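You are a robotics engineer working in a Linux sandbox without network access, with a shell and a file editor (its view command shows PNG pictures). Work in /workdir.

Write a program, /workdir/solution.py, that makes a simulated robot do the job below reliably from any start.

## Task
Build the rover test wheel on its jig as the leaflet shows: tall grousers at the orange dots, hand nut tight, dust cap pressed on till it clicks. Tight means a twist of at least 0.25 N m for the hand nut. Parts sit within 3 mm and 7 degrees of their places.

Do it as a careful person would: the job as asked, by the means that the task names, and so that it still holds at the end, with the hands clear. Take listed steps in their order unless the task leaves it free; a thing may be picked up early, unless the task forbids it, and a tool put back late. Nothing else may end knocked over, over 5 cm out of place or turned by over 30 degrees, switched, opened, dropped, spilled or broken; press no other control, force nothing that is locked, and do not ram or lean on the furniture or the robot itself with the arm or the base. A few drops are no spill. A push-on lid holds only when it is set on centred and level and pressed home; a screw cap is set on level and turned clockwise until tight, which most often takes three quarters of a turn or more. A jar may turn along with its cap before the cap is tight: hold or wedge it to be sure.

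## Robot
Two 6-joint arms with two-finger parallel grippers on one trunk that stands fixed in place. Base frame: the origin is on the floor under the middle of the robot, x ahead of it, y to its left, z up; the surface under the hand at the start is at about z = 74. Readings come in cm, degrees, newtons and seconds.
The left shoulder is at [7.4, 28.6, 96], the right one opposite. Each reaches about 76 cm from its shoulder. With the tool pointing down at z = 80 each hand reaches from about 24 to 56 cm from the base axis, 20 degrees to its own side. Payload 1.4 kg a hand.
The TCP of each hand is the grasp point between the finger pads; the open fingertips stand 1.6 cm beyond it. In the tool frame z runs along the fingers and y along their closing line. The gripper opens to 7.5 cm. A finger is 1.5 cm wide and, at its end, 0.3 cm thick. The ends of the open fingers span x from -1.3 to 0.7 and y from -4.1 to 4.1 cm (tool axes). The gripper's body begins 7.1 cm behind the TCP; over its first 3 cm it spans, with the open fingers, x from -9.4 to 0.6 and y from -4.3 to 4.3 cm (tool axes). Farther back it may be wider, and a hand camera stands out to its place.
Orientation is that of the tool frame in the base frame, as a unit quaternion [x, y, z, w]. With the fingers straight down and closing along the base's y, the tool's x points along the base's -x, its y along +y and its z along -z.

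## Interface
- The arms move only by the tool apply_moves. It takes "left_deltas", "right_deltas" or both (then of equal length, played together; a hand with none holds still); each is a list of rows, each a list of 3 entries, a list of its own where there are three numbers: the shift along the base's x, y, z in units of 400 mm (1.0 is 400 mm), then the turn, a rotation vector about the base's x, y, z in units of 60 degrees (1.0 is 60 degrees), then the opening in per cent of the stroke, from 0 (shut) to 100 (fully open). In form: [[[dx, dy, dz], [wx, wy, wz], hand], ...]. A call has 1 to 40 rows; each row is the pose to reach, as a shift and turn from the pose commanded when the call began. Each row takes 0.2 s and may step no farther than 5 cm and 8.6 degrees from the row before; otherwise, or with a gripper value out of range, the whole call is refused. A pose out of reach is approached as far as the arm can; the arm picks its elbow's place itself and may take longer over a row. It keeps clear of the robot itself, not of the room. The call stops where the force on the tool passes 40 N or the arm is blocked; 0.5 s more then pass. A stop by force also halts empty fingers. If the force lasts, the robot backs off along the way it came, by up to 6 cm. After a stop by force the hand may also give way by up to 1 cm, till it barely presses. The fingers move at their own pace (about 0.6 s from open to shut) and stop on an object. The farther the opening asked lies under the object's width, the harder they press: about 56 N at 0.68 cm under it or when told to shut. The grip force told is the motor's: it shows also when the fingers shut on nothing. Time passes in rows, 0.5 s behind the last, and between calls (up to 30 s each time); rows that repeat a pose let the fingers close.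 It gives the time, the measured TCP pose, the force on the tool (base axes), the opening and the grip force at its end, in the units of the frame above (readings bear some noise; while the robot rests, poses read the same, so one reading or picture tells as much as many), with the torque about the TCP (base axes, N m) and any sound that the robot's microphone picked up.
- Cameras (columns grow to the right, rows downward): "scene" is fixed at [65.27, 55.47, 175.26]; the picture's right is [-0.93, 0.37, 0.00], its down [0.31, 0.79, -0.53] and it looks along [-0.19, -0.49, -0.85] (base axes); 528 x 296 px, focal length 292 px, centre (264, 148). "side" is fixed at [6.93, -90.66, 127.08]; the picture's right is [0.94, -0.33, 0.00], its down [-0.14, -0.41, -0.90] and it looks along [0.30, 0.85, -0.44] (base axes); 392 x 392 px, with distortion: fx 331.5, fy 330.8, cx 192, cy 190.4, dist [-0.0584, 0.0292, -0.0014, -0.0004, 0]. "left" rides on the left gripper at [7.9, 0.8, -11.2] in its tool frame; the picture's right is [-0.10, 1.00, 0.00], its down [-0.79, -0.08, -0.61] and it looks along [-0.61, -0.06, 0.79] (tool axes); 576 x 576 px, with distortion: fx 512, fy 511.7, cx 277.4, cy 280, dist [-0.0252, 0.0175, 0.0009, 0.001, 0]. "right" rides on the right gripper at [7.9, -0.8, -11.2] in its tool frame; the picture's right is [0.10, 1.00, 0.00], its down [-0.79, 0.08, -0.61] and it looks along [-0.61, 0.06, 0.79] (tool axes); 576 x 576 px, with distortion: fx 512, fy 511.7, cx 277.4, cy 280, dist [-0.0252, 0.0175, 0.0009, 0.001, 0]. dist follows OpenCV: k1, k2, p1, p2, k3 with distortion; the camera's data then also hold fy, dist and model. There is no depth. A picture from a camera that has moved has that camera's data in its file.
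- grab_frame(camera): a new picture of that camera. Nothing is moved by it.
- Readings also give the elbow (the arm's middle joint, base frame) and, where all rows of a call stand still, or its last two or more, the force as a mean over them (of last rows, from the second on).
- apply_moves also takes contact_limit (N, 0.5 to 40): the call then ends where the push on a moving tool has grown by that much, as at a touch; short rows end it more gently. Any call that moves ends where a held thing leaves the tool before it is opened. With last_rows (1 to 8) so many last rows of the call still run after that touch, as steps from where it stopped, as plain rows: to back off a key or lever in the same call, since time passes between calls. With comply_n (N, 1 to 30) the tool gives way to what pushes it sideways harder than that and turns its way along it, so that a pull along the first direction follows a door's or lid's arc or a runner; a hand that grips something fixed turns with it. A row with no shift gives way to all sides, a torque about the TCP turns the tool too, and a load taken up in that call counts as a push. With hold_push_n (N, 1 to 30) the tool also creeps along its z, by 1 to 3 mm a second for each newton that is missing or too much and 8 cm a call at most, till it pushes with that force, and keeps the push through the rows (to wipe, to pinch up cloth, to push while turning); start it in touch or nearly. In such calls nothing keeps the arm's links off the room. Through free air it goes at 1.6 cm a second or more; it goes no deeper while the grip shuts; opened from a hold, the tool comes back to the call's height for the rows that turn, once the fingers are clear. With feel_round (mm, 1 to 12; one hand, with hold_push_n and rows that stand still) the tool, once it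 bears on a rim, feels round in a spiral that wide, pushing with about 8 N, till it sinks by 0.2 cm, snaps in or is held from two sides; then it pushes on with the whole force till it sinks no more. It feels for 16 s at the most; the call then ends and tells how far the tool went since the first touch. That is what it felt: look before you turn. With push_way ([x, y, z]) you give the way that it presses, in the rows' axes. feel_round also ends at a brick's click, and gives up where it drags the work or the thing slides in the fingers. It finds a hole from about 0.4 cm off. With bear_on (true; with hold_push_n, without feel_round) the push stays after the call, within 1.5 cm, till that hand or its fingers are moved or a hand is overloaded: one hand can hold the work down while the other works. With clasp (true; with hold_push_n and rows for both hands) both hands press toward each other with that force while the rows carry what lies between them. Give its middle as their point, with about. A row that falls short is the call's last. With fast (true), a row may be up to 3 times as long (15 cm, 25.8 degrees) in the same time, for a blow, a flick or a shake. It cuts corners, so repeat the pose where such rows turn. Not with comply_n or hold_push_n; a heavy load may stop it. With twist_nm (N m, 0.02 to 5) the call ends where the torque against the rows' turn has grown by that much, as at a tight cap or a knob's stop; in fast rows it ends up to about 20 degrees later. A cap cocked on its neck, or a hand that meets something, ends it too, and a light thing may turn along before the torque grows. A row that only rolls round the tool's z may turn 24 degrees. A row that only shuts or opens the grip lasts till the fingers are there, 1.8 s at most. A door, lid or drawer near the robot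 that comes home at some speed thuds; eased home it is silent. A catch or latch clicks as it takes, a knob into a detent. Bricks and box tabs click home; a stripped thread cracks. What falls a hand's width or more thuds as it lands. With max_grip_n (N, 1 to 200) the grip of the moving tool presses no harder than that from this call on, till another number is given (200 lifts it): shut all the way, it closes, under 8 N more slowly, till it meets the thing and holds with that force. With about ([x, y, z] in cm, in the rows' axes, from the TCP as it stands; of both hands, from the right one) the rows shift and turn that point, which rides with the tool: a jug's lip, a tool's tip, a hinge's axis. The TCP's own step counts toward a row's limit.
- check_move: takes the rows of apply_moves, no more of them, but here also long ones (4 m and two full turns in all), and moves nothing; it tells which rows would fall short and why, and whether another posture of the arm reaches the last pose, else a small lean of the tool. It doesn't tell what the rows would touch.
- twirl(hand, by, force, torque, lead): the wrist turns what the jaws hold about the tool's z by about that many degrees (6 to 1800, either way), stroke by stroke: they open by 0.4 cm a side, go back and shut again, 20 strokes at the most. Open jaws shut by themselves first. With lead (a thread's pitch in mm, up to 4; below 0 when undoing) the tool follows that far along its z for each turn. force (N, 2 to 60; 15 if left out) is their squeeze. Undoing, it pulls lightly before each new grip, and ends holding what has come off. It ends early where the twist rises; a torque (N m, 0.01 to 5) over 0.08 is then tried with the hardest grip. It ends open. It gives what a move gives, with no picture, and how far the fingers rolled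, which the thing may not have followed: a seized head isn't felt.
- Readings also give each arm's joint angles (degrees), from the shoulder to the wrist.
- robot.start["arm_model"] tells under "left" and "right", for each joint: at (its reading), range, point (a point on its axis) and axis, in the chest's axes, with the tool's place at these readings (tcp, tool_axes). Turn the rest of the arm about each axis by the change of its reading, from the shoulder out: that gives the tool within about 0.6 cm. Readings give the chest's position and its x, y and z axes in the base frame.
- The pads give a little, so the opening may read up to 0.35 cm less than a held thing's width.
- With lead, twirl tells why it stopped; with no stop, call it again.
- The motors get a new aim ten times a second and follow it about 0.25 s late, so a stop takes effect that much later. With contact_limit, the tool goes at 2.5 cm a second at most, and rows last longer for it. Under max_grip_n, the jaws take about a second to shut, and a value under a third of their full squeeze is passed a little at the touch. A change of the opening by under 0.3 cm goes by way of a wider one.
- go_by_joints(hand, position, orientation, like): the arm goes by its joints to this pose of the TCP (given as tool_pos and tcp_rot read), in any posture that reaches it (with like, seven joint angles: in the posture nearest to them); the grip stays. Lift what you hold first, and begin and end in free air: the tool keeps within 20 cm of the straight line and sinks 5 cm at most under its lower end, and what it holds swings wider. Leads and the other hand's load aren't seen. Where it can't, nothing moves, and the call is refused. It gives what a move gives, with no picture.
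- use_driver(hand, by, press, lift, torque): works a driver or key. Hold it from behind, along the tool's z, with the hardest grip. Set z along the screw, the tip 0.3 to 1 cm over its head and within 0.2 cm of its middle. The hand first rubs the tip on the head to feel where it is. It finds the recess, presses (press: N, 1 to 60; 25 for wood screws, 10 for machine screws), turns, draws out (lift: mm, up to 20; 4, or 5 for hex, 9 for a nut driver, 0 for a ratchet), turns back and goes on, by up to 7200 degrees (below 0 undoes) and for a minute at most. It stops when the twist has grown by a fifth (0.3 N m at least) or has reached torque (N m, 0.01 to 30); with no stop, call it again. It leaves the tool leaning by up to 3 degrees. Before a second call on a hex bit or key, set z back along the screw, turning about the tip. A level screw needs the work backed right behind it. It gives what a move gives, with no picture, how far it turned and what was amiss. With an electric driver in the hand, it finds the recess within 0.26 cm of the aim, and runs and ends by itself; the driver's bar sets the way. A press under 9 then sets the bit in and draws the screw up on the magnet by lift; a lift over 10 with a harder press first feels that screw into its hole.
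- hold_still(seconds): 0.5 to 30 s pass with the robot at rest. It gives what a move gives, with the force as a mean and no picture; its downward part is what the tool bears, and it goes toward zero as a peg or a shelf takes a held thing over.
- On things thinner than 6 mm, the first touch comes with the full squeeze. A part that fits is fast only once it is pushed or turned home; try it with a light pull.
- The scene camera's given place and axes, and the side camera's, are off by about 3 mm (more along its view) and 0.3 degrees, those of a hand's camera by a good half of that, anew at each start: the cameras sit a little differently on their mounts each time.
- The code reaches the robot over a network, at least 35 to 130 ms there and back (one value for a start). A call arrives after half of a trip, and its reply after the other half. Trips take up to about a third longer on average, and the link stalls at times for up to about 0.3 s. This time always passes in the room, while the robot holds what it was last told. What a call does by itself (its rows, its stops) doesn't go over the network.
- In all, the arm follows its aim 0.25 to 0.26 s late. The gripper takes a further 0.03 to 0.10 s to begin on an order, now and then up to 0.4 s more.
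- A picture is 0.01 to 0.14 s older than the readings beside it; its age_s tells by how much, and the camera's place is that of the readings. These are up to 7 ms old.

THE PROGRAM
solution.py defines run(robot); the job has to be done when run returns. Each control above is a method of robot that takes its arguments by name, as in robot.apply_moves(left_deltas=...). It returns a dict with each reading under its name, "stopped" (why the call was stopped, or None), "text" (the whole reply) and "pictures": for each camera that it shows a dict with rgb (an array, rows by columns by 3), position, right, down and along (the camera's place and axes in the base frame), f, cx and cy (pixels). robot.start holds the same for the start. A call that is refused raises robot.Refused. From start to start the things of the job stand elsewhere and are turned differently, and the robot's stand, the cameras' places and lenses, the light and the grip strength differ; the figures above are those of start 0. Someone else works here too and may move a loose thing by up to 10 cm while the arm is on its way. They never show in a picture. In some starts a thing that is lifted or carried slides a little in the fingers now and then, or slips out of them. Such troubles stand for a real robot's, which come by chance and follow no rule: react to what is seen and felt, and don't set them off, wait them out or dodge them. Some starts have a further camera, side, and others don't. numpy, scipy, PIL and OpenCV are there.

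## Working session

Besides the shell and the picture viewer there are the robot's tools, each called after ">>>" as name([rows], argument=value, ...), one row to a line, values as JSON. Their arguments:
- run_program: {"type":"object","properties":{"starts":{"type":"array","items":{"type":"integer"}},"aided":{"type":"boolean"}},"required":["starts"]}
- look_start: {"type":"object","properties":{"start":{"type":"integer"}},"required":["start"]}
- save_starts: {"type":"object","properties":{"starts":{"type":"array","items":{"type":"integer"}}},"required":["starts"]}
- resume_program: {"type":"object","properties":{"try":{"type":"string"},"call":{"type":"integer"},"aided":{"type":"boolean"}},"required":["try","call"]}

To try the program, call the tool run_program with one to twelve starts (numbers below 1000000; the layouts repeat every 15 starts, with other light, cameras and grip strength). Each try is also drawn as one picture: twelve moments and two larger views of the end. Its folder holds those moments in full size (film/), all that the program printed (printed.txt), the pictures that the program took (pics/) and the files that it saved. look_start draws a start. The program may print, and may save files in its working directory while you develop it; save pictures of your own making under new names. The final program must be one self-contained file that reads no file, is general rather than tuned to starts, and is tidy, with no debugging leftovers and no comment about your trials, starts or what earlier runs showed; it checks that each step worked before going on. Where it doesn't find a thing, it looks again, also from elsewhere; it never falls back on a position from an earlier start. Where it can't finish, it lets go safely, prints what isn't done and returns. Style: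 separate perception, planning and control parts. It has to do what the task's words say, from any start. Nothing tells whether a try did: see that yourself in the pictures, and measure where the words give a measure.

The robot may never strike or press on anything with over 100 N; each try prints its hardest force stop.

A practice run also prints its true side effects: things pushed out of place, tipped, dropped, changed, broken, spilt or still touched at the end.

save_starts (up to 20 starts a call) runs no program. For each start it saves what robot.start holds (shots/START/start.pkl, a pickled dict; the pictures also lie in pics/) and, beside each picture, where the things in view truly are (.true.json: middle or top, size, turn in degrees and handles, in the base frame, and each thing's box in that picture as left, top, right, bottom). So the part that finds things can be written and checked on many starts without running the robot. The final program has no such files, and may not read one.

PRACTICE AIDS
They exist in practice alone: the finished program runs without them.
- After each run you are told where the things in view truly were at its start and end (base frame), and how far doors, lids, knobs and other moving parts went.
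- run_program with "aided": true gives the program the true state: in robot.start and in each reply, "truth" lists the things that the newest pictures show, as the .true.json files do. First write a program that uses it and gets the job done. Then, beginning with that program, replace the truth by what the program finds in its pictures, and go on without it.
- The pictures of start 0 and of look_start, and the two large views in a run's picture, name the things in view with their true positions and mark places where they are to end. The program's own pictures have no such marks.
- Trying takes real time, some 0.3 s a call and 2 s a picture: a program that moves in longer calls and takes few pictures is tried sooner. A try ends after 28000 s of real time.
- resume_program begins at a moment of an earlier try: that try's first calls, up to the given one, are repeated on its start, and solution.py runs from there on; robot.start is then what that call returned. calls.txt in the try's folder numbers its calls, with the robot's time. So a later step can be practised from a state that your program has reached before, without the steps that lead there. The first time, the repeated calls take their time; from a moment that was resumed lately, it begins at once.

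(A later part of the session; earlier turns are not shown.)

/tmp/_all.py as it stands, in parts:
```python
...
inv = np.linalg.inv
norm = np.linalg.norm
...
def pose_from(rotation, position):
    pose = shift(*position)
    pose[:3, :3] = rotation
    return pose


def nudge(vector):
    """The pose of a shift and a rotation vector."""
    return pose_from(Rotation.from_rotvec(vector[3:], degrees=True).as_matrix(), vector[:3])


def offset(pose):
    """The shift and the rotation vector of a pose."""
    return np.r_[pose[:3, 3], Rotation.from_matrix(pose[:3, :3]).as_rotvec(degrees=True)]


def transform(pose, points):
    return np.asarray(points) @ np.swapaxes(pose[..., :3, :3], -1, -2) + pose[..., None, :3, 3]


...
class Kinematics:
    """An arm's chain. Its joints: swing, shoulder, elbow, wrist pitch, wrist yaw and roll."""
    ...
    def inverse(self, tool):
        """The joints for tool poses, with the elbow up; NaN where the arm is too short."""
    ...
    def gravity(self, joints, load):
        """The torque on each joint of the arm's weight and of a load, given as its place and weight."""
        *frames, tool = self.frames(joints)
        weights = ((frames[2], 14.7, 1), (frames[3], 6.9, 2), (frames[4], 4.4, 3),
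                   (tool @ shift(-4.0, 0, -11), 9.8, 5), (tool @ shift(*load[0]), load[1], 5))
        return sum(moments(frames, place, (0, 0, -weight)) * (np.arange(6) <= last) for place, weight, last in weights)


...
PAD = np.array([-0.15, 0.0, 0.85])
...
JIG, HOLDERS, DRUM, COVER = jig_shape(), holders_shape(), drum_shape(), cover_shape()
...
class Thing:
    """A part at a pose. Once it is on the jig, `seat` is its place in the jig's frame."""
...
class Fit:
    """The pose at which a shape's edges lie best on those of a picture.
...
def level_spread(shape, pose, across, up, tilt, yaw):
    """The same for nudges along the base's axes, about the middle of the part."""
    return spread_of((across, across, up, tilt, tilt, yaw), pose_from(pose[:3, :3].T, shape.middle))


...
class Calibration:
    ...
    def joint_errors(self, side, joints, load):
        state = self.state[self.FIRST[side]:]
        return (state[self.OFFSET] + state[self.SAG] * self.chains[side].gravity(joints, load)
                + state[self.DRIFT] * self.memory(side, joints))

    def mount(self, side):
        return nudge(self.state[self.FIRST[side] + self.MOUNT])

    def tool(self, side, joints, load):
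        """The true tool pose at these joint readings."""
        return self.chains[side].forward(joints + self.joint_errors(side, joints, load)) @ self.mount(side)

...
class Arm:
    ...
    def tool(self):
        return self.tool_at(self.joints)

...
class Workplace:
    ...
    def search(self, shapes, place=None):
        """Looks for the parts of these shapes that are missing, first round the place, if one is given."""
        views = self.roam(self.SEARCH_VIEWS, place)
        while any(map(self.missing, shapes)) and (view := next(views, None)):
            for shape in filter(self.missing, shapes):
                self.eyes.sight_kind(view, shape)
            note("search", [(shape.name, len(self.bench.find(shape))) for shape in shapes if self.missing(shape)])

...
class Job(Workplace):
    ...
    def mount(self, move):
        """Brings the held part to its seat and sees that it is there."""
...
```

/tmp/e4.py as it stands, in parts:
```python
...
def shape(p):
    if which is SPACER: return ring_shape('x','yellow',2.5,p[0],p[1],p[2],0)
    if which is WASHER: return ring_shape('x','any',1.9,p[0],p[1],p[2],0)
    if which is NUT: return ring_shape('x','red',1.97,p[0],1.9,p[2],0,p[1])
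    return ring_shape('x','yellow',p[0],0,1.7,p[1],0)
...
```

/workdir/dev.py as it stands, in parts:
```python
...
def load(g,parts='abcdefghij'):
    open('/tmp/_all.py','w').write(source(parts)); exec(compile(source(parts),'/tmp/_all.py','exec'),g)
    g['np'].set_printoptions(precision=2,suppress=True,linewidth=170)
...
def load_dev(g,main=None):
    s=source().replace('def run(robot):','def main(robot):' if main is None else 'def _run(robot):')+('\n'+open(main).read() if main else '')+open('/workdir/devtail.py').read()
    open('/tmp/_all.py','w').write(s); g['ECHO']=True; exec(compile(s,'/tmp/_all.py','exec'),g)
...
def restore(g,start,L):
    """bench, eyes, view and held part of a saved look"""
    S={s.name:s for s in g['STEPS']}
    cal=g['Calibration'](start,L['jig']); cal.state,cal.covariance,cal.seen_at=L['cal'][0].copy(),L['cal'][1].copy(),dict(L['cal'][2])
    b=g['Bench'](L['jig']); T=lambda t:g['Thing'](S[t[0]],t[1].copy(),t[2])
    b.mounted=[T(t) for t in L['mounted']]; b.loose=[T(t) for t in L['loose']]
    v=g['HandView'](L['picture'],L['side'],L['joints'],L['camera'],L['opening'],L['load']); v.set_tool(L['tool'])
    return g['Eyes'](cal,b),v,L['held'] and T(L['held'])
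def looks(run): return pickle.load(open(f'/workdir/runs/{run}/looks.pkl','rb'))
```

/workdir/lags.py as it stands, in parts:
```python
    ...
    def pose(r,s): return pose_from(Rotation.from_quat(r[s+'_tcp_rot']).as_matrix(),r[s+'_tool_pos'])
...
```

```bash
cd /workdir && cat calls.py looks.py; python calls.py 020_start26 left 262 272 | cut -c1-220
```

```text
import pickle,sys,numpy as np
st,L=pickle.load(open(f'/workdir/runs/{sys.argv[1]}/log.pkl','rb')); side=sys.argv[2]; what=sys.argv[5] if len(sys.argv)>5 else None
for k in range(int(sys.argv[3]),int(sys.argv[4])+1):
    n,kw,r=L[k-1]; T=[t for t in r.get('truth') or [] if what and what in t['name']]
    if n=='grab_frame': print(k,'look',[(t['centre'],t['yaw'],t['tilt']) for t in T]); continue
    rows=kw.get(side+'_deltas')
    if not rows: print(k,n,'other'); continue
    print(k,'t%.1f'%r['time'],len(rows),'rows w%.0f'%rows[-1][2],{a:b for a,b in kw.items() if 'deltas' not in a},r[side+'_tool_pos'],'F',r[side+'_ft_force'],'T',r[side+'_ft_torque'],'w',r[side+'_grip_width'],r[side+'_grip_force'],(r['stopped'] or '')[11:60])
import dev,sys,warnings,pickle,copy
warnings.simplefilter('ignore')
# looks.py RUN : replays the run with its own solution.py and saves the state at each picture as plain data
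RUN=sys.argv[1]
ECHO=True; exec(compile(open(f'runs/{RUN}/solution.py').read(),'sol','exec')); note=lambda *a:None
rep=dev.Replay(RUN); OUT=[]; JOB=[]
init=Job.__init__
def ini(s,robot): JOB.append(s); init(s,robot)
Job.__init__=ini
pic=Link.picture; LAST={}
def picture(s,c): LAST['p']=pic(s,c); return LAST['p']
Link.picture=picture
look=Arm.look
def lk(s):
    v=look(s); b=JOB[0].bench
    th=lambda t:(t.shape.name,t.pose.copy(),t.seat)
    OUT.append(dict(k=rep.k,picture=LAST['p'],side=s.side,joints=v.joints,camera=v.camera,opening=v.opening,load=v.load,tool=v.tool,
        held=s.held and th(s.held),mounted=[th(t) for t in b.mounted],loose=[th(t) for t in b.loose],jig=b.jig.pose.copy(),
        cal=(s.calibration.state.copy(),s.calibration.covariance.copy(),dict(s.calibration.seen_at)),truth=s.link.readings.get('truth')))
    return v
Arm.look=lk
try: main(rep)
except (dev.Done,Trouble): pass
pickle.dump((rep.start,OUT),open(f'runs/{RUN}/looks.pkl','wb')); print(RUN,len(OUT))
262 t533.2 14 rows w48 {} [35.11, -18.5, 83.06] F [0.9, -1.6, 1.9] T [0.07, 0.08, 0.01] w 3.59 0.1 
263 t534.2 1 rows w0 {'max_grip_n': 200} [35.08, -18.48, 82.97] F [-1.8, 1.7, 0.9] T [-0.01, 0.06, 0.03] w 2.0 57.1 
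264 t535.4 3 rows w0 {} [35.27, -18.69, 86.92] F [-0.3, 0.4, -1.9] T [-0.06, -0.02, 0.0] w 2.0 57.3 
265 look []
266 t540.8 20 rows w0 {} [62.47, 8.6, 92.32] F [10.1, -1.5, 2.1] T [0.04, 0.11, 0.02] w 1.99 57.1 
267 look []
268 t543.6 10 rows w0 {} [62.44, 8.17, 91.34] F [1.3, -1.1, -1.3] T [-0.06, 0.05, -0.02] w 1.99 56.8 
269 look []
270 t548.1 9 rows w0 {} [62.13, 7.87, 91.59] F [-2.6, 1.1, -2.7] T [0.03, 0.05, -0.01] w 1.99 56.8 row 5 (left hand): the force on the tool passed i
271 t548.9 1 rows w0 {} [62.55, 7.89, 94.22] F [-14.7, 3.7, -4.0] T [-0.07, -0.08, 0.01] w 1.99 57.5 
272 t553.8 20 rows w0 {} [36.91, 0.98, 86.31] F [1.5, -0.4, 1.6] T [-0.04, -0.02, 0.01] w 1.99 57.2 
```

```bash
cd /workdir && (python looks.py 020_start26 & python looks.py 020_start17; wait) 2>&1 | tail -3; cat > sheet.py <<'EOF'
import sys,dev,cv2,numpy as np
run=sys.argv[1]; ks=list(map(int,sys.argv[2:]))
st,L=dev.looks(run)
ims=[]
for l in L:
    if l['k'] in ks:
        im=np.ascontiguousarray(l['picture']['rgb'][:,:,::-1]); cv2.putText(im,str(l['k']),(5,25),0,.8,(0,255,255),2); ims.append(cv2.resize(im,(480,480),interpolation=cv2.INTER_AREA))
while len(ims)%3: ims.append(ims[0]*0)
cv2.imwrite('/tmp/sheet.png',np.vstack([np.hstack(ims[i:i+3]) for i in range(0,len(ims),3)]))
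EOF
python sheet.py 020_start26 267 269 286 288 294 304
```

```text
020_start17 140
Not done: a short grouser is not seen to sit in its place.
020_start26 174
```

View /tmp/sheet.png

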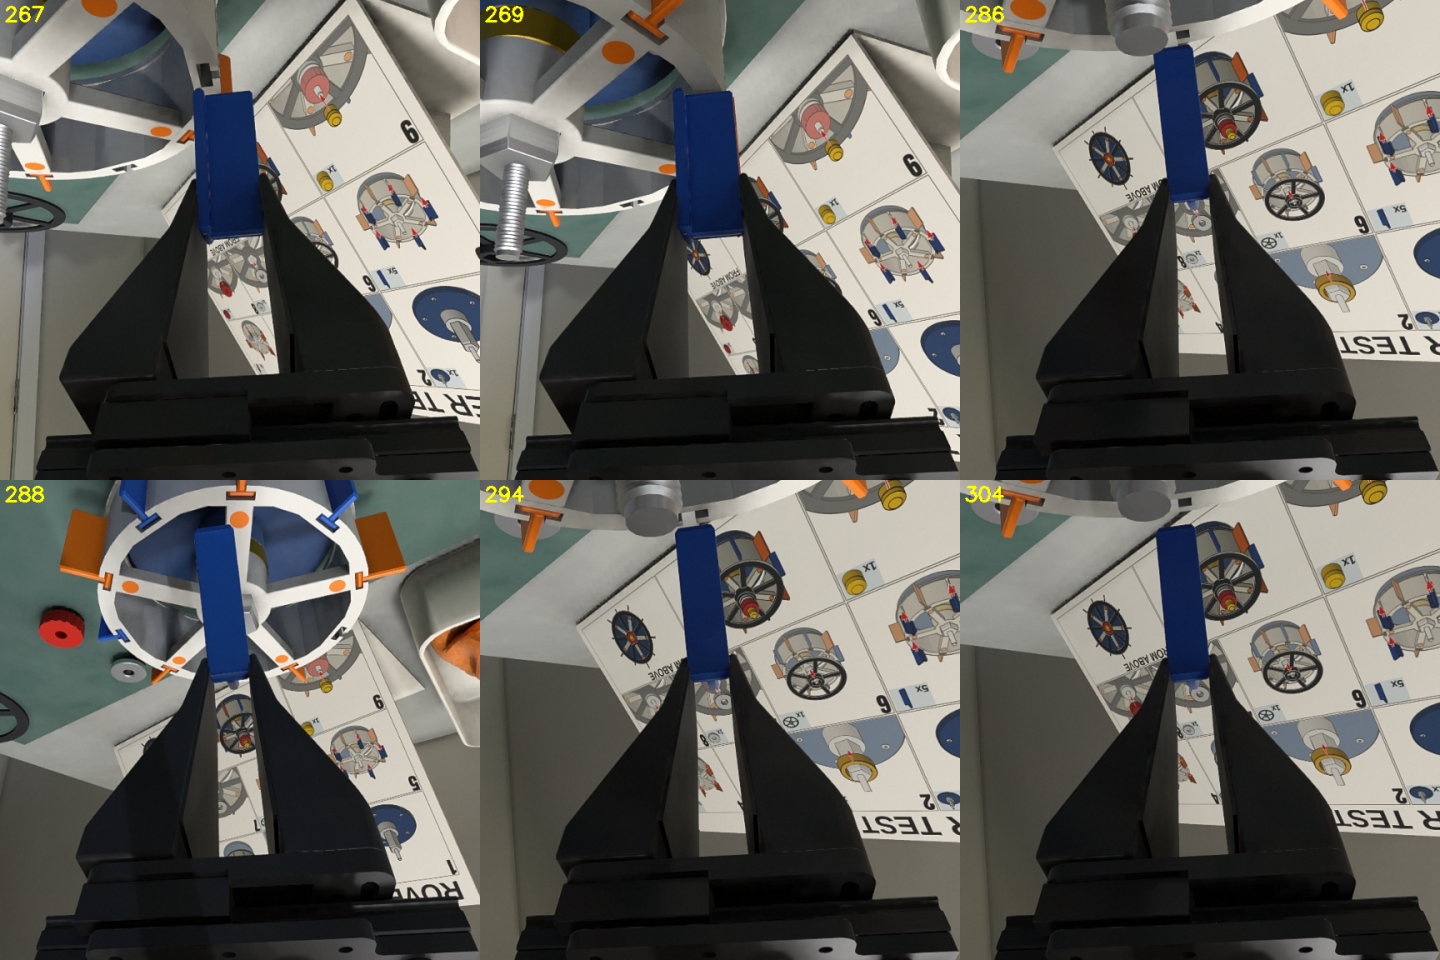

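```bash
cd /workdir && cat > jj.py <<'EOF'
import dev,sys,pickle,warnings
warnings.simplefilter('ignore')
dev.load_dev(globals())
run,side=sys.argv[1:3]
st,L=pickle.load(open(f'/workdir/runs/{run}/log.pkl','rb'))
ch=Kinematics(side,st)
for k in range(int(sys.argv[3]),int(sys.argv[4])+1):
    n,kw,r=L[k-1]
    if n=='grab_frame':
        print(k,'look',[(t['centre'],t['tilt']) for t in r['truth'] if 'grouser' in t['name'] and t['centre'][2]>82]); continue
    P=pose_from(Rotation.from_quat(r[side+'_tcp_rot']).as_matrix(),r[side+'_tool_pos']); q=ch.inverse(P)
    print(k,q,'grav',ch.gravity(q,(PAD,0)),'F',r[side+'_ft_force'],r[side+'_ft_torque'],r[side+'_tool_pos'])
    if r['stopped']: print(r['text'][:900]); print(np.array([x[0] for x in kw[side+'_deltas']])*40)
EOF
python jj.py 020_start26 left 266 272
```

```text
266 [-16.11  52.74 -40.85  38.63 -24.5   30.11] grav [ 0.   13.81  6.28  0.96  0.16 -0.  ] F [10.1, -1.5, 2.1] [0.04, 0.11, 0.02] [62.47, 8.6, 92.32]
267 look [([62.4, 8.7, 87.5], 3)]
268 [-17.22  59.74 -53.96  49.07 -22.32  32.31] grav [ 0.   14.31  6.15  0.87  0.15 -0.  ] F [1.3, -1.1, -1.3] [-0.06, 0.05, -0.02] [62.44, 8.17, 91.34]
269 look [([61.2, 8.8, 86.4], 1)]
270 [-17.77  60.15 -55.64  50.83 -21.49  31.75] grav [ 0.   14.31  6.12  0.86  0.15 -0.  ] F [-2.6, 1.1, -2.7] [0.03, 0.05, -0.01] [62.13, 7.87, 91.59]
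time: 548.1
left_tool_pos: [62.13, 7.87, 91.59]
left_tcp_rot: [0.443, 0.828, -0.141, 0.312]
left_ft_force: [-2.6, 1.1, -2.7]
left_ft_torque: [0.03, 0.05, -0.01]
left_grip_width: 1.99
left_grip_force: 56.8
left_joint angles: [17.8, 60.3, 0.0, 34.0, 51.1, 68.5, -31.8]
left_elbow: [29.69, 22.38, 109.1]
right_tool_pos: [33.7, -40.01, 104.14]
right_tcp_rot: [0.17, 0.977, -0.023, 0.128]
right_ft_force: [1.6, -0.8, 1.0]
right_ft_torque: [-0.02, 0.0, -0.02]
right_grip_width: 4.49
right_grip_force: 0.1
right_joint angles: [-19.8, 2.2, 0.0, 87.6, 75.2, 90.0, -0.1]
right_elbow: [8.79, -30.99, 122.39]
left joints allow a turn about the tool's z of: [80.0, -150.0]
chest position: [0.01, -0.02, 96.01]
chest axes: [[1.0, 0.0, 0.0], [0.0, 1.0, 0.0], [0.0, 0.0, 1.0]]
stops so far: 1, the hardest at 40 N
stopped in row 5 (left hand): the force on the tool passed its limit at 40 N (the readings are from af
[[-0.53 -0.92  0.07]
 [-0.53 -0.92  0.07]
 [-0.53 -0.92  0.07]
 [-0.23 -0.5   0.57]
 [-0.14 -0.33  0.49]
 [-0.06 -0.18  0.42]
 [-0.   -0.05  0.36]
 [ 0.03  0.02  0.33]
 [ 0.04  0.04  0.32]]
271 [-17.66  57.79 -55.86  50.33 -21.4   31.87] grav [ 0.   14.14  6.14  0.93  0.14 -0.  ] F [-14.7, 3.7, -4.0] [-0.07, -0.08, 0.01] [62.55, 7.89, 94.22]
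272 [-44.06  14.99  33.89  -1.1    4.55  -8.77] grav [ 0.    7.84  5.4   1.05 -0.03  0.  ] F [1.5, -0.4, 1.6] [-0.04, -0.02, 0.01] [36.91, 0.98, 86.31]
```

```bash
cd /workdir && cat > t1.py <<'EOF'
import dev,sys,pickle,warnings
warnings.simplefilter('ignore')
dev.load_dev(globals())
st,L=dev.looks('020_start26')
for l in L:
    if l['k'] in (267,269,273):
        eyes,v,held=dev.restore(globals(),st,l)
        d=eyes.bench.landmark
        H=[Thing(held.shape,v.tool@held.pose)]
        others=[o for o in eyes.bench.things if o is not d]+H
        sp=level_spread(DRUM,d.pose,2,2,5,5)
        best=None
        rng=np.random.default_rng(0)
        for i in range(60):
            f=Fit(v,DRUM,d.pose,sp,others,(14,10,7,5,3,2,2),d.pose@nudge(rng.normal(0,(1,1,1,2,2,2))))
            if best is None or f.count*f.support>best.count*best.support: best=f
        true_tool=d.pose@inv(best.pose)@v.tool
        ch=eyes.calibration.chains['left']; M=inv(eyes.calibration.mount('left'))
        print(l['k'],best.support,best.count,'tool err',offset(inv(v.tool)@true_tool),(true_tool-v.tool)[:3,3],'joint err',ch.inverse(true_tool@M)-ch.inverse(v.tool@M))
        print('   read',v.joints,'errors',eyes.calibration.joint_errors('left',v.joints,v.load), 'held',transform(v.tool@held.pose,[held.shape.middle]),transform(true_tool@held.pose,[held.shape.middle]), l['picture'].get('age_s'))
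EOF
python t1.py
```

```text
267 0.8655913978494624 161.0 tool err [ 0.38 -0.3  -0.33 -0.52  0.55 -0.31] [-0.55  0.2   0.03] joint err [-0.14 -1.84  3.12 -1.11  0.8  -0.36]
   read [-16.11  52.74 -40.85  38.63 -24.5   30.11] errors [2.45 0.26 0.63 7.34 2.16 1.26] held [[61.06 11.87 87.3 ]] [[60.51 12.1  87.32]] 0.041
269 0.772020725388601 149.0 tool err [ 1.08 -0.75 -0.19  0.39  0.19 -0.1 ] [-1.21  0.37 -0.42] joint err [ 0.12 -5.14 10.56 -4.98 -0.27  0.16]
   read [-17.22  59.74 -53.96  49.07 -22.32  32.31] errors [2.46 0.32 0.58 7.56 2.14 1.32] held [[60.79 11.64 86.61]] [[59.56 12.   86.19]] 0.033
273 0.4177215189873418 66.0 tool err [ 2.8  -1.55  0.4  -5.02 -0.75  0.47] [-2.55 -0.19 -1.96] joint err [-6.02  0.39  5.42 -4.75  8.42 -4.66]
   read [-44.06  14.99  33.89  -1.1    4.55  -8.77] errors [2.46 0.22 0.32 7.49 2.   1.27] held [[36.69  4.63 81.79]] [[34.27  4.6  79.86]] 0.031
```

```bash
cd /workdir && cat > t2.py <<'EOF'
import pickle,glob,numpy as np,sys
np.set_printoptions(precision=1,suppress=True,linewidth=200)
for f in sorted(glob.glob('runs/01[458]*/snaps.pkl')+glob.glob('runs/02*/snaps.pkl')):
    S=pickle.load(open(f,'rb')); ks=sorted(S)
    st,log=pickle.load(open(f.replace('snaps','log'),'rb'))
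    hub=None
    for n,kw,r in log[::-1]:
        T=[t for t in r.get('truth') or [] if t['name']=='wheel drum']
        if T: hub=np.array(T[0]['centre'][:2]); break
    if hub is None or not ks: continue
    a,b=S[ks[0]]['cal'][0],S[ks[-1]]['cal'][0]
    print(f.split('/')[1],hub,'jig err first',a[48:50]-hub,'last',b[48:50]-hub,'yaw %.1f'%b[50],'L',b[:6],'R',b[24:30],'sagL',b[7:12])
EOF
python t2.py; head -40 runs/020_start26/notes.txt | cut -c1-150
```

```text
014_start0 [45.5 -1.8] jig err first [-0.   0.7] last [-0.   0.8] yaw 1.0 L [ 0.4 -0.6  0.1  1.1  2.1 -1.1] R [ 0.7 -0.2 -0.7 -0.4 -0.1  2.4] sagL [0.  0.1 0.6 0.8 0.5]
014_start1 [55.5  8.2] jig err first [-0.1  1.5] last [-0.2  1.6] yaw 1.8 L [ 1.7 -0.3 -0.1  2.2 -0.1  2.3] R [ 1.4 -0.3 -1.  -1.6  0.3  0.3] sagL [0.  0.  0.6 0.6 0.5]
014_start2 [55.5 -6.8] jig err first [-0.4 -0.2] last [-0.5 -0.2] yaw -0.2 L [-0.5 -0.2 -0.5  1.1  0.7 -0.8] R [-0.8 -0.3 -0.2  1.4  1.3 -3. ] sagL [0.  0.1 0.5 0.5 0.5]
014_start4 [45.5 -1.8] jig err first [ 0.4 -0.2] last [ 0.3 -0.2] yaw -0.4 L [-0.3 -0.7 -0.1 -1.2 -0.   0.5] R [-1.5 -0.6 -0.2 -0.2  2.1 -0.3] sagL [0.  0.  0.4 0.6 0.5]
015_start1 [55.5  8.2] jig err first [-0.1  1.6] last [-0.1  1.8] yaw 2.1 L [ 1.9 -0.4 -0.   2.1 -0.2  2.2] R [ 1.5 -0.1 -1.1 -1.9  0.5  0.1] sagL [0.  0.  0.6 0.6 0.5]
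015_start3 [45.5 -6.8] jig err first [-0.7 -0.3] last [-0.8 -0.4] yaw -0.2 L [-0.2 -0.  -0.3  1.7 -0.3 -0.7] R [-0.5 -0.1 -0.3  2.3 -0.6 -1. ] sagL [0.  0.  0.6 0.7 0.5]
015_start5 [50.5 -1.8] jig err first [0.7 0.6] last [0.7 0.6] yaw 0.8 L [ 0.9 -0.4 -0.2 -0.2  0.4 -3.8] R [ 0.4 -0.3 -0.4 -1.7 -0.1  1.2] sagL [0.  0.  0.5 0.4 0.5]
015_start7 [50.5  8.2] jig err first [-0.6 -1.9] last [-0.7 -1.8] yaw -2.5 L [-3.  -1.   0.2 -1.1  1.5 -1.6] R [ 1.9 -1.6  0.2 -1.7 -1.7  2. ] sagL [0.  0.1 0.4 0.6 0.5]
015_start8 [45.5 -1.7] jig err first [-0.2 -1.3] last [-0.2 -1.4] yaw -1.9 L [-1.8 -0.7 -0.1 -2.2 -0.6 -0. ] R [-2.4 -0.3 -0.7  2.9  0.9 -3.9] sagL [0.  0.  0.4 0.7 0.5]
015_start9 [55.1 44. ] jig err first [ -4.6 -35.6] last [ -4.5 -35.6] yaw 0.3 L [-0.  -1.6  0.  -1.7 -0.5 -2.1] R [ 0.4  0.1 -1.   0.5 -1.4  0.4] sagL [ 0.1 -0.1 -0.5  0.1  0.5]
018_start18 [45.5 -6.8] jig err first [-0.8 -0.2] last [-0.9 -0.3] yaw -0.2 L [-0.2  0.  -0.3  1.8 -0.4 -0.6] R [-0.3 -0.8 -0.2  2.2 -0.6 -1. ] sagL [0.  0.1 0.5 0.8 0.5]
018_start24 [50.5  8.2] jig err first [ 1.1 -1.1] last [ 1.1 -1.2] yaw -1.3 L [-1.3 -0.7 -0.6 -3.1 -0.4 -1.7] R [-1.2 -0.1 -0.8  0.1 -1.5  0.5] sagL [0.  0.  0.4 0.7 0.5]
018_start25 [50.5 -6.8] jig err first [ 0.1 -0.4] last [ 0.  -0.4] yaw -0.9 L [-1.2 -0.2 -0.6 -1.1  0.9  2.7] R [-1.3 -0.1 -0.6  1.1  0.7  2.9] sagL [0.  0.  0.6 0.6 0.5]
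018_start27 [50.5  3.2] jig err first [ 0.3 -2.2] last [ 0.3 -2.2] yaw -2.2 L [-1.2 -0.3 -0.5 -2.8 -2.9 -2.4] R [-3.4  0.  -0.2  2.6  2.  -5.3] sagL [0.  0.  0.5 0.2 0.5]
018_start5 [50.5 -1.8] jig err first [0.7 0.5] last [0.7 0.6] yaw 0.8 L [ 0.9 -0.4 -0.2 -0.1  0.4 -3.7] R [ 0.4 -0.2 -0.5 -1.7 -0.2  1.3] sagL [0.  0.  0.7 0.5 0.5]
018_start7 [50.5  8.2] jig err first [0.9 1.1] last [0.9 1.2] yaw 1.8 L [ 1.1 -0.7  0.6 -1.2  1.4 -1.7] R [ 1.3 -0.4 -1.3 -4.1  0.3 -1.9] sagL [ 0.  -0.   0.4  0.6  0.5]
020_start17 [55.5 -6.8] jig err first [-0.5 -0.3] last [-0.5 -0.4] yaw -0.4 L [-0.7 -0.3 -0.4  1.2  0.7 -0.8] R [-0.9 -0.5  0.2  1.2  1.3 -2.8] sagL [0.  0.  0.5 0.6 0.5]
020_start19 [45.5 -1.8] jig err first [ 0.5 -0.2] last [ 0.4 -0.2] yaw -0.5 L [-0.3 -0.2 -0.4 -1.2 -0.1  0.6] R [-1.5 -0.6 -0.  -0.2  2.2 -0.1] sagL [0.  0.1 0.5 0.9 0.5]
020_start21 [45.5  3.2] jig err first [1.  0.5] last [0.9 0.5] yaw 0.8 L [ 0.8 -0.5 -0.4 -1.  -0.1 -1.1] R [ 0.5 -0.5 -0.6 -2.9  0.4 -4.3] sagL [0.  0.1 0.4 0.6 0.5]
020_start26 [55.5  3.2] jig err first [-1.7  2.9] last [-1.5  2.8] yaw 2.7 L [ 2.2  0.3 -0.5  6.7  2.2  1. ] R [ 3.1  0.2 -0.5 -0.2 -0.8 -0.4] sagL [0.  0.1 0.9 0.9 0.5]
020_start28 [50.5 -1.8] jig err first [0.8 0.9] last [0.8 1. ] yaw 1.3 L [ 1.  -0.7 -0.1 -0.3  0.6  1.3] R [ 1.9 -0.3 -0.6 -2.7 -2.7  1.4] sagL [0.1 0.  0.4 0.3 0.5]
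020_start29 [45.5 13.2] jig err first [-0.6 -0.8] last [-0.7 -0.7] yaw -0.9 L [-0.8 -0.5 -0.1  1.1 -0.2 -2. ] R [-2.1  0.3 -0.8  4.5  0.9 -0.4] sagL [0.  0.  0.5 0.7 0.5]
020_start30 [45.5 -1.8] jig err first [0.  0.8] last [-0.   0.8] yaw 1.0 L [ 0.4 -0.9  0.3  1.   2.2 -1.3] R [ 0.7 -0.2 -0.7 -0.3 -0.2  2.2] sagL [0.1 0.1 0.5 0.6 0.5]
[3 t8 cpu2]   jig 0.98 0.89
[3 t8 cpu2]     surprise 2.07
[3 t8 cpu2]   holders 0.00 0.00 [ 0.  0.  0.  0.  0. -0.]
[5 t12 cpu2]   jig 1.00 1.00
[5 t12 cpu2]     surprise 2.21
[5 t12 cpu2]   holders 0.62 115.00 [-0.01 -0.01 -0.02 -0.02 -0.02 -0.02]
[7 t16 cpu2]   jig 0.98 1.00
[7 t16 cpu2]     surprise 0.72
[7 t16 cpu2]   holders 1.00 41.00 [-0.01  0.02  0.01  0.01  0.01 -0.02]
[9 t20 cpu3]   jig 0.95 1.00
[9 t20 cpu3]     surprise 1.52
[9 t20 cpu3]   holders 0.00 0.00 [0. 0. 0. 0. 0. 0.]
[12 t29 cpu4]   jig 0.98 1.00
[12 t29 cpu4]     surprise 26.09
[12 t29 cpu4]   holders 0.00 0.00 [0. 0. 0. 0. 0. 0.]
[14 t33 cpu4]   jig 0.96 0.92
[14 t33 cpu4]     surprise 14.30
[14 t33 cpu4]   holders 0.00 0.00 [0. 0. 0. 0. 0. 0.]
[16 t37 cpu4]   jig 0.98 0.85
[16 t37 cpu4]     surprise 3.64
[16 t37 cpu4]   holders 0.00 0.00 [-0.  0.  0.  0.  0.  0.]
[18 t41 cpu5]   jig 0.98 0.86
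[18 t41 cpu5]     surprise 8.62
[18 t41 cpu5]     surprise 0.55
[18 t41 cpu5]   holders 0.91 173.00 [-0.01  0.03 -0.01 -0.04 -0.01  0.01]
[21 t49 cpu5]     surprise 3.46
[21 t49 cpu5]   holders 0.98 202.00 [-0.02 -0.09  0.02 -0.02 -0.03  0.17]
[23 t54 cpu7]     surprise 0.63
[23 t54 cpu7]   holders 0.86 152.00 [ 0.01  0.01 -0.01  0.05 -0.01  0.02]
[25 t61 cpu8]   holders 0.00 0.00 [0. 0. 0. 0. 0. 0.]
[25 t61 cpu9]     surprise 0.67
[27 t66 cpu10]     surprise 7.41
[27 t66 cpu10]   holders 0.94 198.00 [ 0.02 -0.    0.04  0.04  0.02  0.12]
[30 t76 cpu11]     surprise 5.12
[30 t76 cpu11]   holders 0.96 72.00 [-0.11  0.22 -0.07 -0.01  0.01  0.05]
[30 t76 cpu12]     surprise 18.62
[32 t82 cpu13]     surprise 10.75
[32 t82 cpu13]   holders 0.99 83.00 [-0.16  0.1  -0.06  0.04 -0.03  0.01]
[34 t88 cpu15]   holders 0.40 32.00 [ 0.05  0.35 -0.07  0.29  0.03  0.14]
[36 t94 cpu16]   holders 0.77 20.00 [ 0.05 -0.04  0.02 -0.04 -0.07 -0.  ]
```

```bash
cd /workdir && cat > t3.py <<'EOF'
import pickle,numpy as np
st,L=pickle.load(open('runs/020_start26/log.pkl','rb'))
for k in (266,267,268,269):
    n,kw,r=L[k-1]
    print(k,n,{a:b for a,b in r.items() if a not in('truth','text','pictures') and 'right' not in a and 'chest' not in a}); 
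    if r['pictures']: print('   ',r['pictures']['left']['position'],r['text'][:200])
    else: print(np.round(np.array([np.r_[np.array(x[0])*40,np.array(x[1])*60] for x in kw['left_deltas']])[-10:],2))
EOF
python t3.py | cut -c1-600
```

```text
266 apply_moves {'stopped': None, 'time': 540.8, 'left_tool_pos': [62.47, 8.6, 92.32], 'left_tcp_rot': [0.427, 0.818, -0.158, 0.352], 'left_ft_force': [10.1, -1.5, 2.1], 'left_ft_torque': [0.04, 0.11, 0.02], 'left_grip_width': 1.99, 'left_grip_force': 57.1, 'left_joint angles': [16.1, 52.7, 0.0, 49.2, 38.6, 65.5, -30.1], 'left_elbow': [28.1, 23.6, 112.0], "left joints allow a turn about the tool's z of": [80.0, -150.0]}
[[26.52 26.33  6.17  0.96 -1.51 17.74]
 [26.63 26.49  4.52  1.45 -0.64 17.6 ]
 [26.63 26.49  4.52  1.45 -0.64 17.6 ]
 [26.63 26.49  4.52  1.45 -0.64 17.6 ]
 [26.82 26.76  5.18  1.62 -1.68 18.1 ]
 [26.91 26.93  5.1   1.72 -1.86 18.23]
 [26.98 27.09  5.03  1.82 -2.03 18.35]
 [27.04 27.21  4.97  1.89 -2.17 18.44]
 [27.07 27.28  4.94  1.93 -2.24 18.5 ]
 [27.09 27.31  4.92  1.95 -2.27 18.52]]
267 grab_frame {'stopped': None, 'taken': '', 'time': 540.8}
    [55.13 20.01 94.49] taken
268 apply_moves {'stopped': None, 'time': 543.6, 'left_tool_pos': [62.44, 8.17, 91.34], 'left_tcp_rot': [0.445, 0.825, -0.144, 0.318], 'left_ft_force': [1.3, -1.1, -1.3], 'left_ft_torque': [-0.06, 0.05, -0.02], 'left_grip_width': 1.99, 'left_grip_force': 56.8, 'left_joint angles': [17.2, 59.8, 0.0, 35.8, 49.2, 67.6, -32.4], 'left_elbow': [29.71, 22.69, 109.3], "left joints allow a turn about the tool's z of": [80.0, -40.0]}
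[[ 0.06 -0.7  -0.82  2.29  1.91 -1.09]
 [-0.23 -1.42 -0.89  3.67  3.3  -2.11]
 [-0.23 -1.42 -0.89  3.67  3.3  -2.11]
 [-0.23 -1.42 -0.89  3.67  3.3  -2.11]
 [ 0.05 -1.01 -0.39  3.54  2.45 -1.69]
 [ 0.14 -0.84 -0.47  3.67  2.29 -1.57]
 [ 0.22 -0.69 -0.54  3.78  2.14 -1.45]
 [ 0.28 -0.56 -0.6   3.87  2.02 -1.36]
 [ 0.31 -0.49 -0.63  3.92  1.96 -1.31]
 [ 0.32 -0.47 -0.64  3.94  1.93 -1.29]]
269 grab_frame {'stopped': None, 'taken': '', 'time': 543.6}
    [55.51 19.57 94.63] taken
```

```bash
cd /workdir && awk -F'[][ ]' '$2>=304 && $2<=325' runs/020_start26/notes.txt | grep -v surprise | cut -c1-150; echo ...; awk -F'[][ ]' '$2>=390 && $2<=470' runs/020_start26/notes.txt | grep -v 'surprise\|held' | cut -c1-150; python jj.py 020_start26 left 293 301 | cut -c1-150;  python jj.py 020_start26 left 395 402 | cut -c1-150
```

```text
[304 t612 cpu116]   held 0.97 127.00 [-0.01  0.01  0.    0.23 -0.15  0.06]
[304 t612 cpu116]   wheel 0.00 0.00 60
[306 t616 cpu116]   held 0.96 133.00 [-0.02  0.01 -0.    0.26  0.12  0.35]
[306 t616 cpu117]   wheel 0.99 395.00 20
[308 t620 cpu117]   held 0.94 104.00 [ 0.03 -0.    0.   -0.04  0.25 -0.53]
[308 t620 cpu117]   wheel 0.80 40.00 20
[308 t620 cpu117]   TRUE-mine [-0.1   0.06  0.02] z 86.60 tilt 1 cam [ 0.93 -0.07 -0.36]
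[308 t620 cpu117]   err [-0.48  0.   -0.41 -0.26  0.96 -1.24]
[310 t623 cpu117]   held 0.91 126.00 [-0.03  0.    0.    0.   -0.51 -0.16]
[310 t623 cpu117]   wheel 0.00 0.00 60
[310 t623 cpu117]   TRUE-mine [-0.09  0.07  0.14] z 87.60 tilt 1 cam [ 0.94 -0.05 -0.34]
[310 t623 cpu117]   err [ 0.17  0.05  0.36  0.08 -0.93 -0.22]
[311 t625 cpu117]   err [-0.02 -0.03  0.03 -0.02  0.27  0.16]
[312 t627 cpu117]  lower 4.40 [-0.05 -0.03  0.09  0.23  0.35  0.12]
[313 t628 cpu117]  lower 2.40 [-0.09 -0.    0.2   0.06  0.55 -0.02]
[316 t630 cpu117]   wheel 0.00 0.00 60
[316 t630 cpu118]   seated short grouser (0.16, 14.0, array([-0.03,  0.1 ,  3.2 ,  0.1 ,  0.5 ,  0.46]))
[318 t634 cpu118]   wheel 0.83 180.00 60
[318 t634 cpu118]   seated short grouser (0.31, 13.0, array([-0.  , -0.01,  2.02, -0.05,  0.18, -1.95]))
[320 t638 cpu119]   wheel 0.85 160.00 60
[320 t638 cpu120]   seated short grouser (0.14, 12.0, array([-0.11,  0.16,  4.8 , -1.45, -1.51, -0.2 ]))
[322 t642 cpu120]   wheel 0.94 226.00 20
[322 t642 cpu120]   seated short grouser (0.19, 15.0, array([ 0.02, -0.04,  4.71,  0.58,  0.53,  0.74]))
[322 t642 cpu120]  STANDING None
[324 t647 cpu121]   holders 0.98 128.00 [-0.02  0.07  0.02 -0.05  0.04  0.02]
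[324 t647 cpu121] search [('short grouser', 1)]
...
[390 t800 cpu132]   holders 0.96 152.00 [-0.02 -0.01 -0.02  0.01  0.02  0.07]
[390 t800 cpu133] pick left short grouser [35.87  5.31 77.93] change [-0.1   0.28  0.15  0.26 -0.02  1.7 ] cost 1.31 seat
[393 t806 cpu133]  miss [-0.05 -0.05  0.15] width 2.02 2.10
[397 t812 cpu135]   wheel 0.91 101.00 60
[397 t812 cpu135]   TRUE-mine [-0.04  0.24  0.32] z 87.80 tilt 2 cam [-0.04 -1.   -0.04]
[397 t812 cpu135]   err [ 0.49 -0.2   0.61 -5.11 -0.08  2.77]
[399 t816 cpu135]   wheel 0.81 106.00 20
[399 t816 cpu135]   TRUE-mine [-0.09  0.19  0.1 ] z 87.20 tilt 3 cam [-0.09 -0.99 -0.12]
[399 t816 cpu135]   err [ 0.09  0.17  0.13  3.3  -0.43 -1.38]
[400 t819 cpu135]   err [ 0.05 -0.04  0.14 -0.13 -0.08 -0.01]
[401 t821 cpu135]  lower 4.40 [ 0.37 -0.27  0.94 -0.73 -0.86  0.31]
[404 t824 cpu136]   wheel 0.82 106.00 20
[404 t824 cpu136]   TRUE-mine [-0.01  0.39  0.19] z 87.30 tilt 1 cam [-0.06 -1.   -0.07]
[404 t824 cpu136]   err [ 0.33 -0.06  0.13 -1.54 -0.53  2.73]
[406 t827 cpu136]   wheel 0.80 114.00 20
[406 t827 cpu136]   TRUE-mine [-0.03  0.51  0.2 ] z 87.20 tilt 1 cam [-0.11 -0.99 -0.09]
[406 t827 cpu136]   err [-0.09 -0.04  0.    0.29  0.14  0.2 ]
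[407 t829 cpu136]   err [-0.07 -0.07  0.1  -0.01 -0.09 -0.06]
[408 t832 cpu136]   err [ 0.05  0.13  0.12  0.01  0.08 -0.14]
[409 t834 cpu136]   err [-0.08 -0.13  0.16  0.03  0.04 -0.14]
[411 t838 cpu136]  lower 4.40 [ 0.29 -0.28  0.89 -1.26 -0.94 -0.1 ]
[414 t842 cpu137]   wheel 0.84 108.00 20
[414 t842 cpu137]   TRUE-mine [0.01 0.43 0.21] z 87.60 tilt 1 cam [-0.11 -0.99 -0.07]
[414 t842 cpu137]   err [ 0.17 -0.32  0.42 -0.35 -0.79  0.48]
[416 t844 cpu137]   wheel 0.81 122.00 20
[416 t844 cpu137]   TRUE-mine [0.03 0.48 0.16] z 87.00 tilt 1 cam [-0.13 -0.99 -0.08]
[416 t844 cpu137]   err [-0.1  -0.02 -0.18  0.07  0.01 -0.34]
[417 t847 cpu137]   err [-0.05 -0.01  0.11 -0.07  0.02  0.09]
[418 t849 cpu137]  lower 4.40 [ 0.31 -0.27  0.93 -1.1  -1.05 -0.19]
[421 t852 cpu137]   wheel 0.84 126.00 20
[421 t852 cpu137]   TRUE-mine [-0.03  0.51  0.2 ] z 87.30 tilt 1 cam [-0.12 -0.99 -0.07]
[421 t852 cpu137]   err [ 0.07  0.04  0.08  0.28 -0.22  0.19]
[423 t855 cpu137]   wheel 0.81 125.00 20
[423 t855 cpu137]   TRUE-mine [0.08 0.5  0.1 ] z 87.10 tilt 0 cam [-0.12 -0.99 -0.07]
[423 t855 cpu137]   err [-0.03  0.06 -0.03 -0.04  0.01 -0.1 ]
[424 t857 cpu137]  lower 4.40 [ 0.2  -0.26  0.95 -1.05 -0.78 -0.05]
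[427 t860 cpu138]   wheel 0.84 122.00 20
[427 t860 cpu138]   TRUE-mine [0.03 0.43 0.15] z 87.40 tilt 1 cam [-0.12 -0.99 -0.07]
[427 t860 cpu138]   err [ 0.08  0.24  0.24 -0.14 -0.34  0.14]
[429 t863 cpu138]   wheel 0.82 122.00 20
[429 t863 cpu138]   TRUE-mine [-0.03  0.46  0.14] z 87.20 tilt 1 cam [-0.12 -0.99 -0.07]
[429 t863 cpu138]   err [ 0.09 -0.01  0.04  0.03 -0.14  0.24]
[430 t866 cpu138]   err [-0.   -0.01  0.12 -0.2   0.06 -0.07]
[431 t867 cpu138]  lower 4.40 [ 0.24 -0.3   0.97 -0.98 -0.8  -0.13]
[432 t868 cpu138] TROUBLE the short grouser does not go in
[435 t874 cpu139]   holders 0.92 111.00 [-0.01 -0.02  0.01  0.04  0.04  0.03]
[436 t877 cpu139]  set down [-0.12 -0.42  0.06 -0.74  0.02 -0.01]
[439 t880 cpu139] snap 439
[441 t885 cpu139]   holders 1.00 140.00 [-0.03  0.01 -0.01 -0.04  0.02  0.02]
[441 t885 cpu140] pick left short grouser [36.67  4.72 77.89] change [ 0.22 -0.16  0.12  0.3  -0.09 -8.27] cost 0.58 stage
[444 t891 cpu140]  miss [-0.2   0.05  0.08] width 2.00 2.10
[448 t897 cpu140]   holders 1.00 91.00 [-0.04  0.06 -0.01 -0.13  0.04  0.05]
[449 t900 cpu140]  set down [ 0.08  0.18 -0.05  0.26 -0.47  0.1 ]
[452 t903 cpu140] snap 452
[454 t908 cpu140]   holders 0.98 189.00 [-0.03 -0.   -0.01  0.02  0.03  0.07]
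[454 t908 cpu141] pick left short grouser [36.15  5.25 77.94] change [-0.13  0.1   0.17  0.07  0.14  0.3 ] cost 1.90 seat
[457 t914 cpu141]  miss [ 0.08 -0.11  0.11] width 1.30 1.40
[461 t921 cpu142]   wheel 0.71 49.00 20
[461 t921 cpu142]   TRUE-mine [-0.13  0.1   0.15] z 87.30 tilt 1 cam [ 0.96 -0.04 -0.29]
[461 t921 cpu142]   err [-0.22  0.47  0.2   0.33  0.28  1.61]
[463 t923 cpu142]   wheel 0.75 50.00 20
[463 t923 cpu142]   TRUE-mine [-0.21  0.03  0.13] z 87.10 tilt 1 cam [ 0.96 -0.07 -0.29]
[463 t923 cpu142]   err [-0.05  0.01 -0.04  0.08  0.18 -0.2 ]
[464 t925 cpu142]  lower 4.40 [-0.02  0.03 -0.27  0.22  0.13  0.07]
[465 t927 cpu142]  lower 2.40 [-0.02  0.2  -0.62  0.45  0.08  0.13]
[468 t929 cpu142]   wheel 0.81 48.00 20
[468 t929 cpu143]   seated short grouser (0.15, 9.0, array([ 0.04,  0.15,  3.03, -1.36,  0.11,  3.02]))
[470 t934 cpu143]   wheel 0.82 118.00 20
[470 t934 cpu143]   seated short grouser (0.98, 47.0, array([ 0.01,  0.01, -0.12,  0.  ,  0.43,  0.59]))
[470 t934 cpu143]  STANDING -0.12
[470 t934 cpu144] snap 470
293 [-29.26  49.54 -31.72  18.84  -5.94   6.2 ] grav [ 0.   13.76  6.57  1.26  0.03 -0.  ] F [-3.2, 2.2, -1.2] [0.0, 0.01, 0.03] [61.11, -2.32, 93.54]
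294 look [([62.7, -2.0, 86.9], 1)]
295 [-29.33  48.93 -31.31  18.13  -5.35   4.63] grav [ 0.   13.71  6.58  1.27  0.03 -0.  ] F [-3.5, 2.0, -1.1] [0.0, 0.03, 0.01] [61.18, -2.39, 94.1]
296 look [([62.8, -2.1, 87.5], 0)]
297 [-29.18  48.76 -30.07  16.86  -5.82   4.7 ] grav [ 0.   13.69  6.58  1.28  0.03 -0.  ] F [-7.1, 1.9, -1.4] [-0.09, -0.01, 0.02] [61.17, -2.34, 93.
298 [-29.15  48.62 -29.77  16.98  -5.91   4.77] grav [ 0.   13.67  6.57  1.27  0.03 -0.  ] F [-10.8, 6.2, -2.7] [-0.1, -0.02, 0.0] [61.06, -2.27, 93.6
299 [-29.27  48.48 -30.6   17.65  -5.7    4.55] grav [ 0.   13.66  6.59  1.28  0.03 -0.  ] F [-1.8, 0.8, 0.1] [-0.01, 0.03, -0.03] [61.09, -2.38, 94.2
300 [-29.09  48.48 -30.38  17.33  -5.77   4.56] grav [ 0.   13.66  6.59  1.28  0.03 -0.  ] F [1.4, 0.4, 1.4] [-0.02, 0.07, -0.01] [61.2, -2.24, 94.15]
301 [-29.12  49.15 -27.09  11.69  -5.65   4.94] grav [ 0.   13.72  6.57  1.31  0.03 -0.  ] F [2.9, -2.2, 0.7] [-0.04, -0.03, 0.0] [61.67, -2.46, 92.68
395 look []
396 [-11.45  36.82   2.01 -12.22 -37.72  22.71] grav [ 0.   11.8   6.14  1.32  0.14 -0.  ] F [0.3, 0.1, 0.8] [0.01, 0.0, -0.03] [61.24, 9.8, 93.17]
397 look [([63.2, 8.7, 87.8], 2)]
398 [-12.12  38.73  -4.48  -1.21 -37.17  27.3 ] grav [ 0.   12.14  6.22  1.24  0.17 -0.  ] F [1.0, -0.7, 0.9] [0.01, 0.1, 0.0] [61.27, 9.5, 92.59]
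399 look [([62.7, 8.6, 87.2], 3)]
400 [-11.7   37.56   0.38  -9.3  -37.96  24.11] grav [ 0.   11.91  6.15  1.29  0.16 -0.  ] F [-0.7, -0.1, 0.5] [-0.05, 0.03, -0.02] [61.15, 9.58, 92.7
401 [-11.69  38.88   1.46 -12.76 -37.58  24.04] grav [ 0.   12.    6.07  1.31  0.15 -0.  ] F [-2.9, -0.7, 2.2] [0.02, 0.15, 0.05] [61.49, 9.61, 91.69]
402 [-11.78  38.5    0.62 -10.77 -37.27  23.84] grav [ 0.   11.99  6.11  1.3   0.15 -0.  ] F [4.9, 0.0, -1.4] [0.02, 0.07, -0.08] [61.42, 9.6, 92.03]
```

```bash
cd /workdir && cat > ins2.py <<'EOF'
import sys,re,glob
import numpy as np
np.set_printoptions(precision=2,suppress=True,linewidth=200,sign=' ',floatmode='fixed')
vec=lambda s:np.array(re.search(r'\[([^\]]*)\]',s).group(1).split(),float)
rows=[]
for f in sorted(glob.glob('runs/018*/notes.txt')+glob.glob('runs/02*/notes.txt')+glob.glob('runs/015*/notes.txt')):
    name=None;T=None;first=False
    for l in open(f):
        m=re.match(r'\[(\d+) t(\d+) cpu\d+\] +(.*)',l)
        if not m: continue
        k,t,s=m.groups(); w=s.split()
        if w[0]=='pick': name=w[1][0]+' '+w[2]; g='grouser' in s; first=True
        if w[0]=='wheel': cnt=float(w[2])*(float(w[1])>=.7)
        if w[0]=='TRUE-mine': T=vec(s); cam=vec(s.split('cam')[1])
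        if w[0]=='lower' and g and T is not None and w[1]=='4.40' and first:
            e=vec(s); rows.append((e[2]>0.6,f[5:16],k,cam,T,cnt)); T=None; first=False
el=np.array([np.degrees(np.arcsin(-r[3][2])) for r in rows]); miss=np.array([r[0] for r in rows]); cnt=np.array([r[5] for r in rows])
al=np.array([r[4][:2]@r[3][:2]/np.linalg.norm(r[3][:2]) for r in rows]); ac=np.array([np.cross(r[3][:2]/np.linalg.norm(r[3][:2]),r[4][:2]) for r in rows]); tz=np.array([r[4][2] for r in rows])
rad=np.array([r[3][0]/np.linalg.norm(r[3][:2]) for r in rows])
def show(n,m): print(f'{n:24s} n={m.sum():3d} miss={miss[m].sum():2d} along {al[m].mean():.2f}+-{al[m].std():.2f} across {ac[m].mean():.2f}+-{ac[m].std():.2f} z {tz[m].mean():.2f}+-{tz[m].std():.2f} blind {np.sum(cnt[m]<20)} cnt {np.median(cnt[m]):.0f}') if m.any() else 0
for a,b in ((0,12),(12,22),(22,30),(30,40),(40,50),(50,90)):
    for n,m in (('out',rad>.7),('side',abs(rad)<=.7),('in',rad<-.7)): show(f'el {a}-{b} {n}',(el>=a)&(el<b)&m)
EOF
python ins2.py 2>/dev/null
```

```text
(no output)
```

```bash
cd /workdir && sed -i 's/np.cross(r\[3\]\[:2\]\/np.linalg.norm(r\[3\]\[:2\]),r\[4\]\[:2\])/(r[3][0]*r[4][1]-r[3][1]*r[4][0])\/np.linalg.norm(r[3][:2])/' ins2.py; python ins2.py 2>&1 | tail -20
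```

```text
Traceback (most recent call last):
  File "/workdir/ins2.py", line 16, in <module>
    e=vec(s); rows.append((e[2]>0.6,f[5:16],k,cam,T,cnt)); T=None; first=False
                                                    ^^^
NameError: name 'cnt' is not defined. Did you mean: 'int'?
```

```bash
cd /workdir && sed -i "s/+glob.glob('runs\/015\*\/notes.txt')//" ins2.py; python ins2.py 2>&1 | tail -20
```

```text
el 0-12 out              n=  1 miss= 0 along -0.02+-0.00 across -0.02+-0.00 z -0.08+-0.00 blind 0 cnt 51
el 0-12 side             n=  3 miss= 2 along -0.13+-0.04 across -0.03+-0.06 z 0.06+-0.03 blind 0 cnt 137
el 12-22 out             n=  8 miss= 3 along -0.08+-0.07 across 0.03+-0.07 z 0.06+-0.03 blind 2 cnt 52
el 12-22 side            n=  4 miss= 0 along -0.03+-0.02 across 0.00+-0.04 z -0.02+-0.07 blind 0 cnt 132
el 22-30 out             n=  4 miss= 1 along -0.07+-0.06 across 0.03+-0.09 z 0.04+-0.03 blind 0 cnt 83
el 22-30 side            n= 14 miss= 1 along -0.08+-0.08 across 0.01+-0.04 z 0.00+-0.06 blind 0 cnt 146
el 30-40 out             n=  1 miss= 0 along -0.02+-0.00 across 0.07+-0.00 z 0.07+-0.00 blind 0 cnt 93
el 30-40 side            n= 33 miss= 2 along -0.06+-0.07 across 0.02+-0.04 z -0.01+-0.08 blind 0 cnt 159
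el 40-50 out             n=  1 miss= 0 along -0.01+-0.00 across 0.01+-0.00 z 0.00+-0.00 blind 0 cnt 102
el 40-50 side            n= 30 miss= 3 along -0.01+-0.08 across 0.01+-0.03 z 0.00+-0.07 blind 0 cnt 162
el 40-50 in              n= 11 miss= 1 along -0.00+-0.09 across 0.03+-0.06 z 0.00+-0.07 blind 0 cnt 308
el 50-90 side            n= 15 miss= 0 along -0.05+-0.07 across 0.01+-0.04 z 0.02+-0.07 blind 0 cnt 162
el 50-90 in              n=  7 miss= 0 along 0.05+-0.07 across 0.00+-0.06 z 0.00+-0.05 blind 0 cnt 266
```

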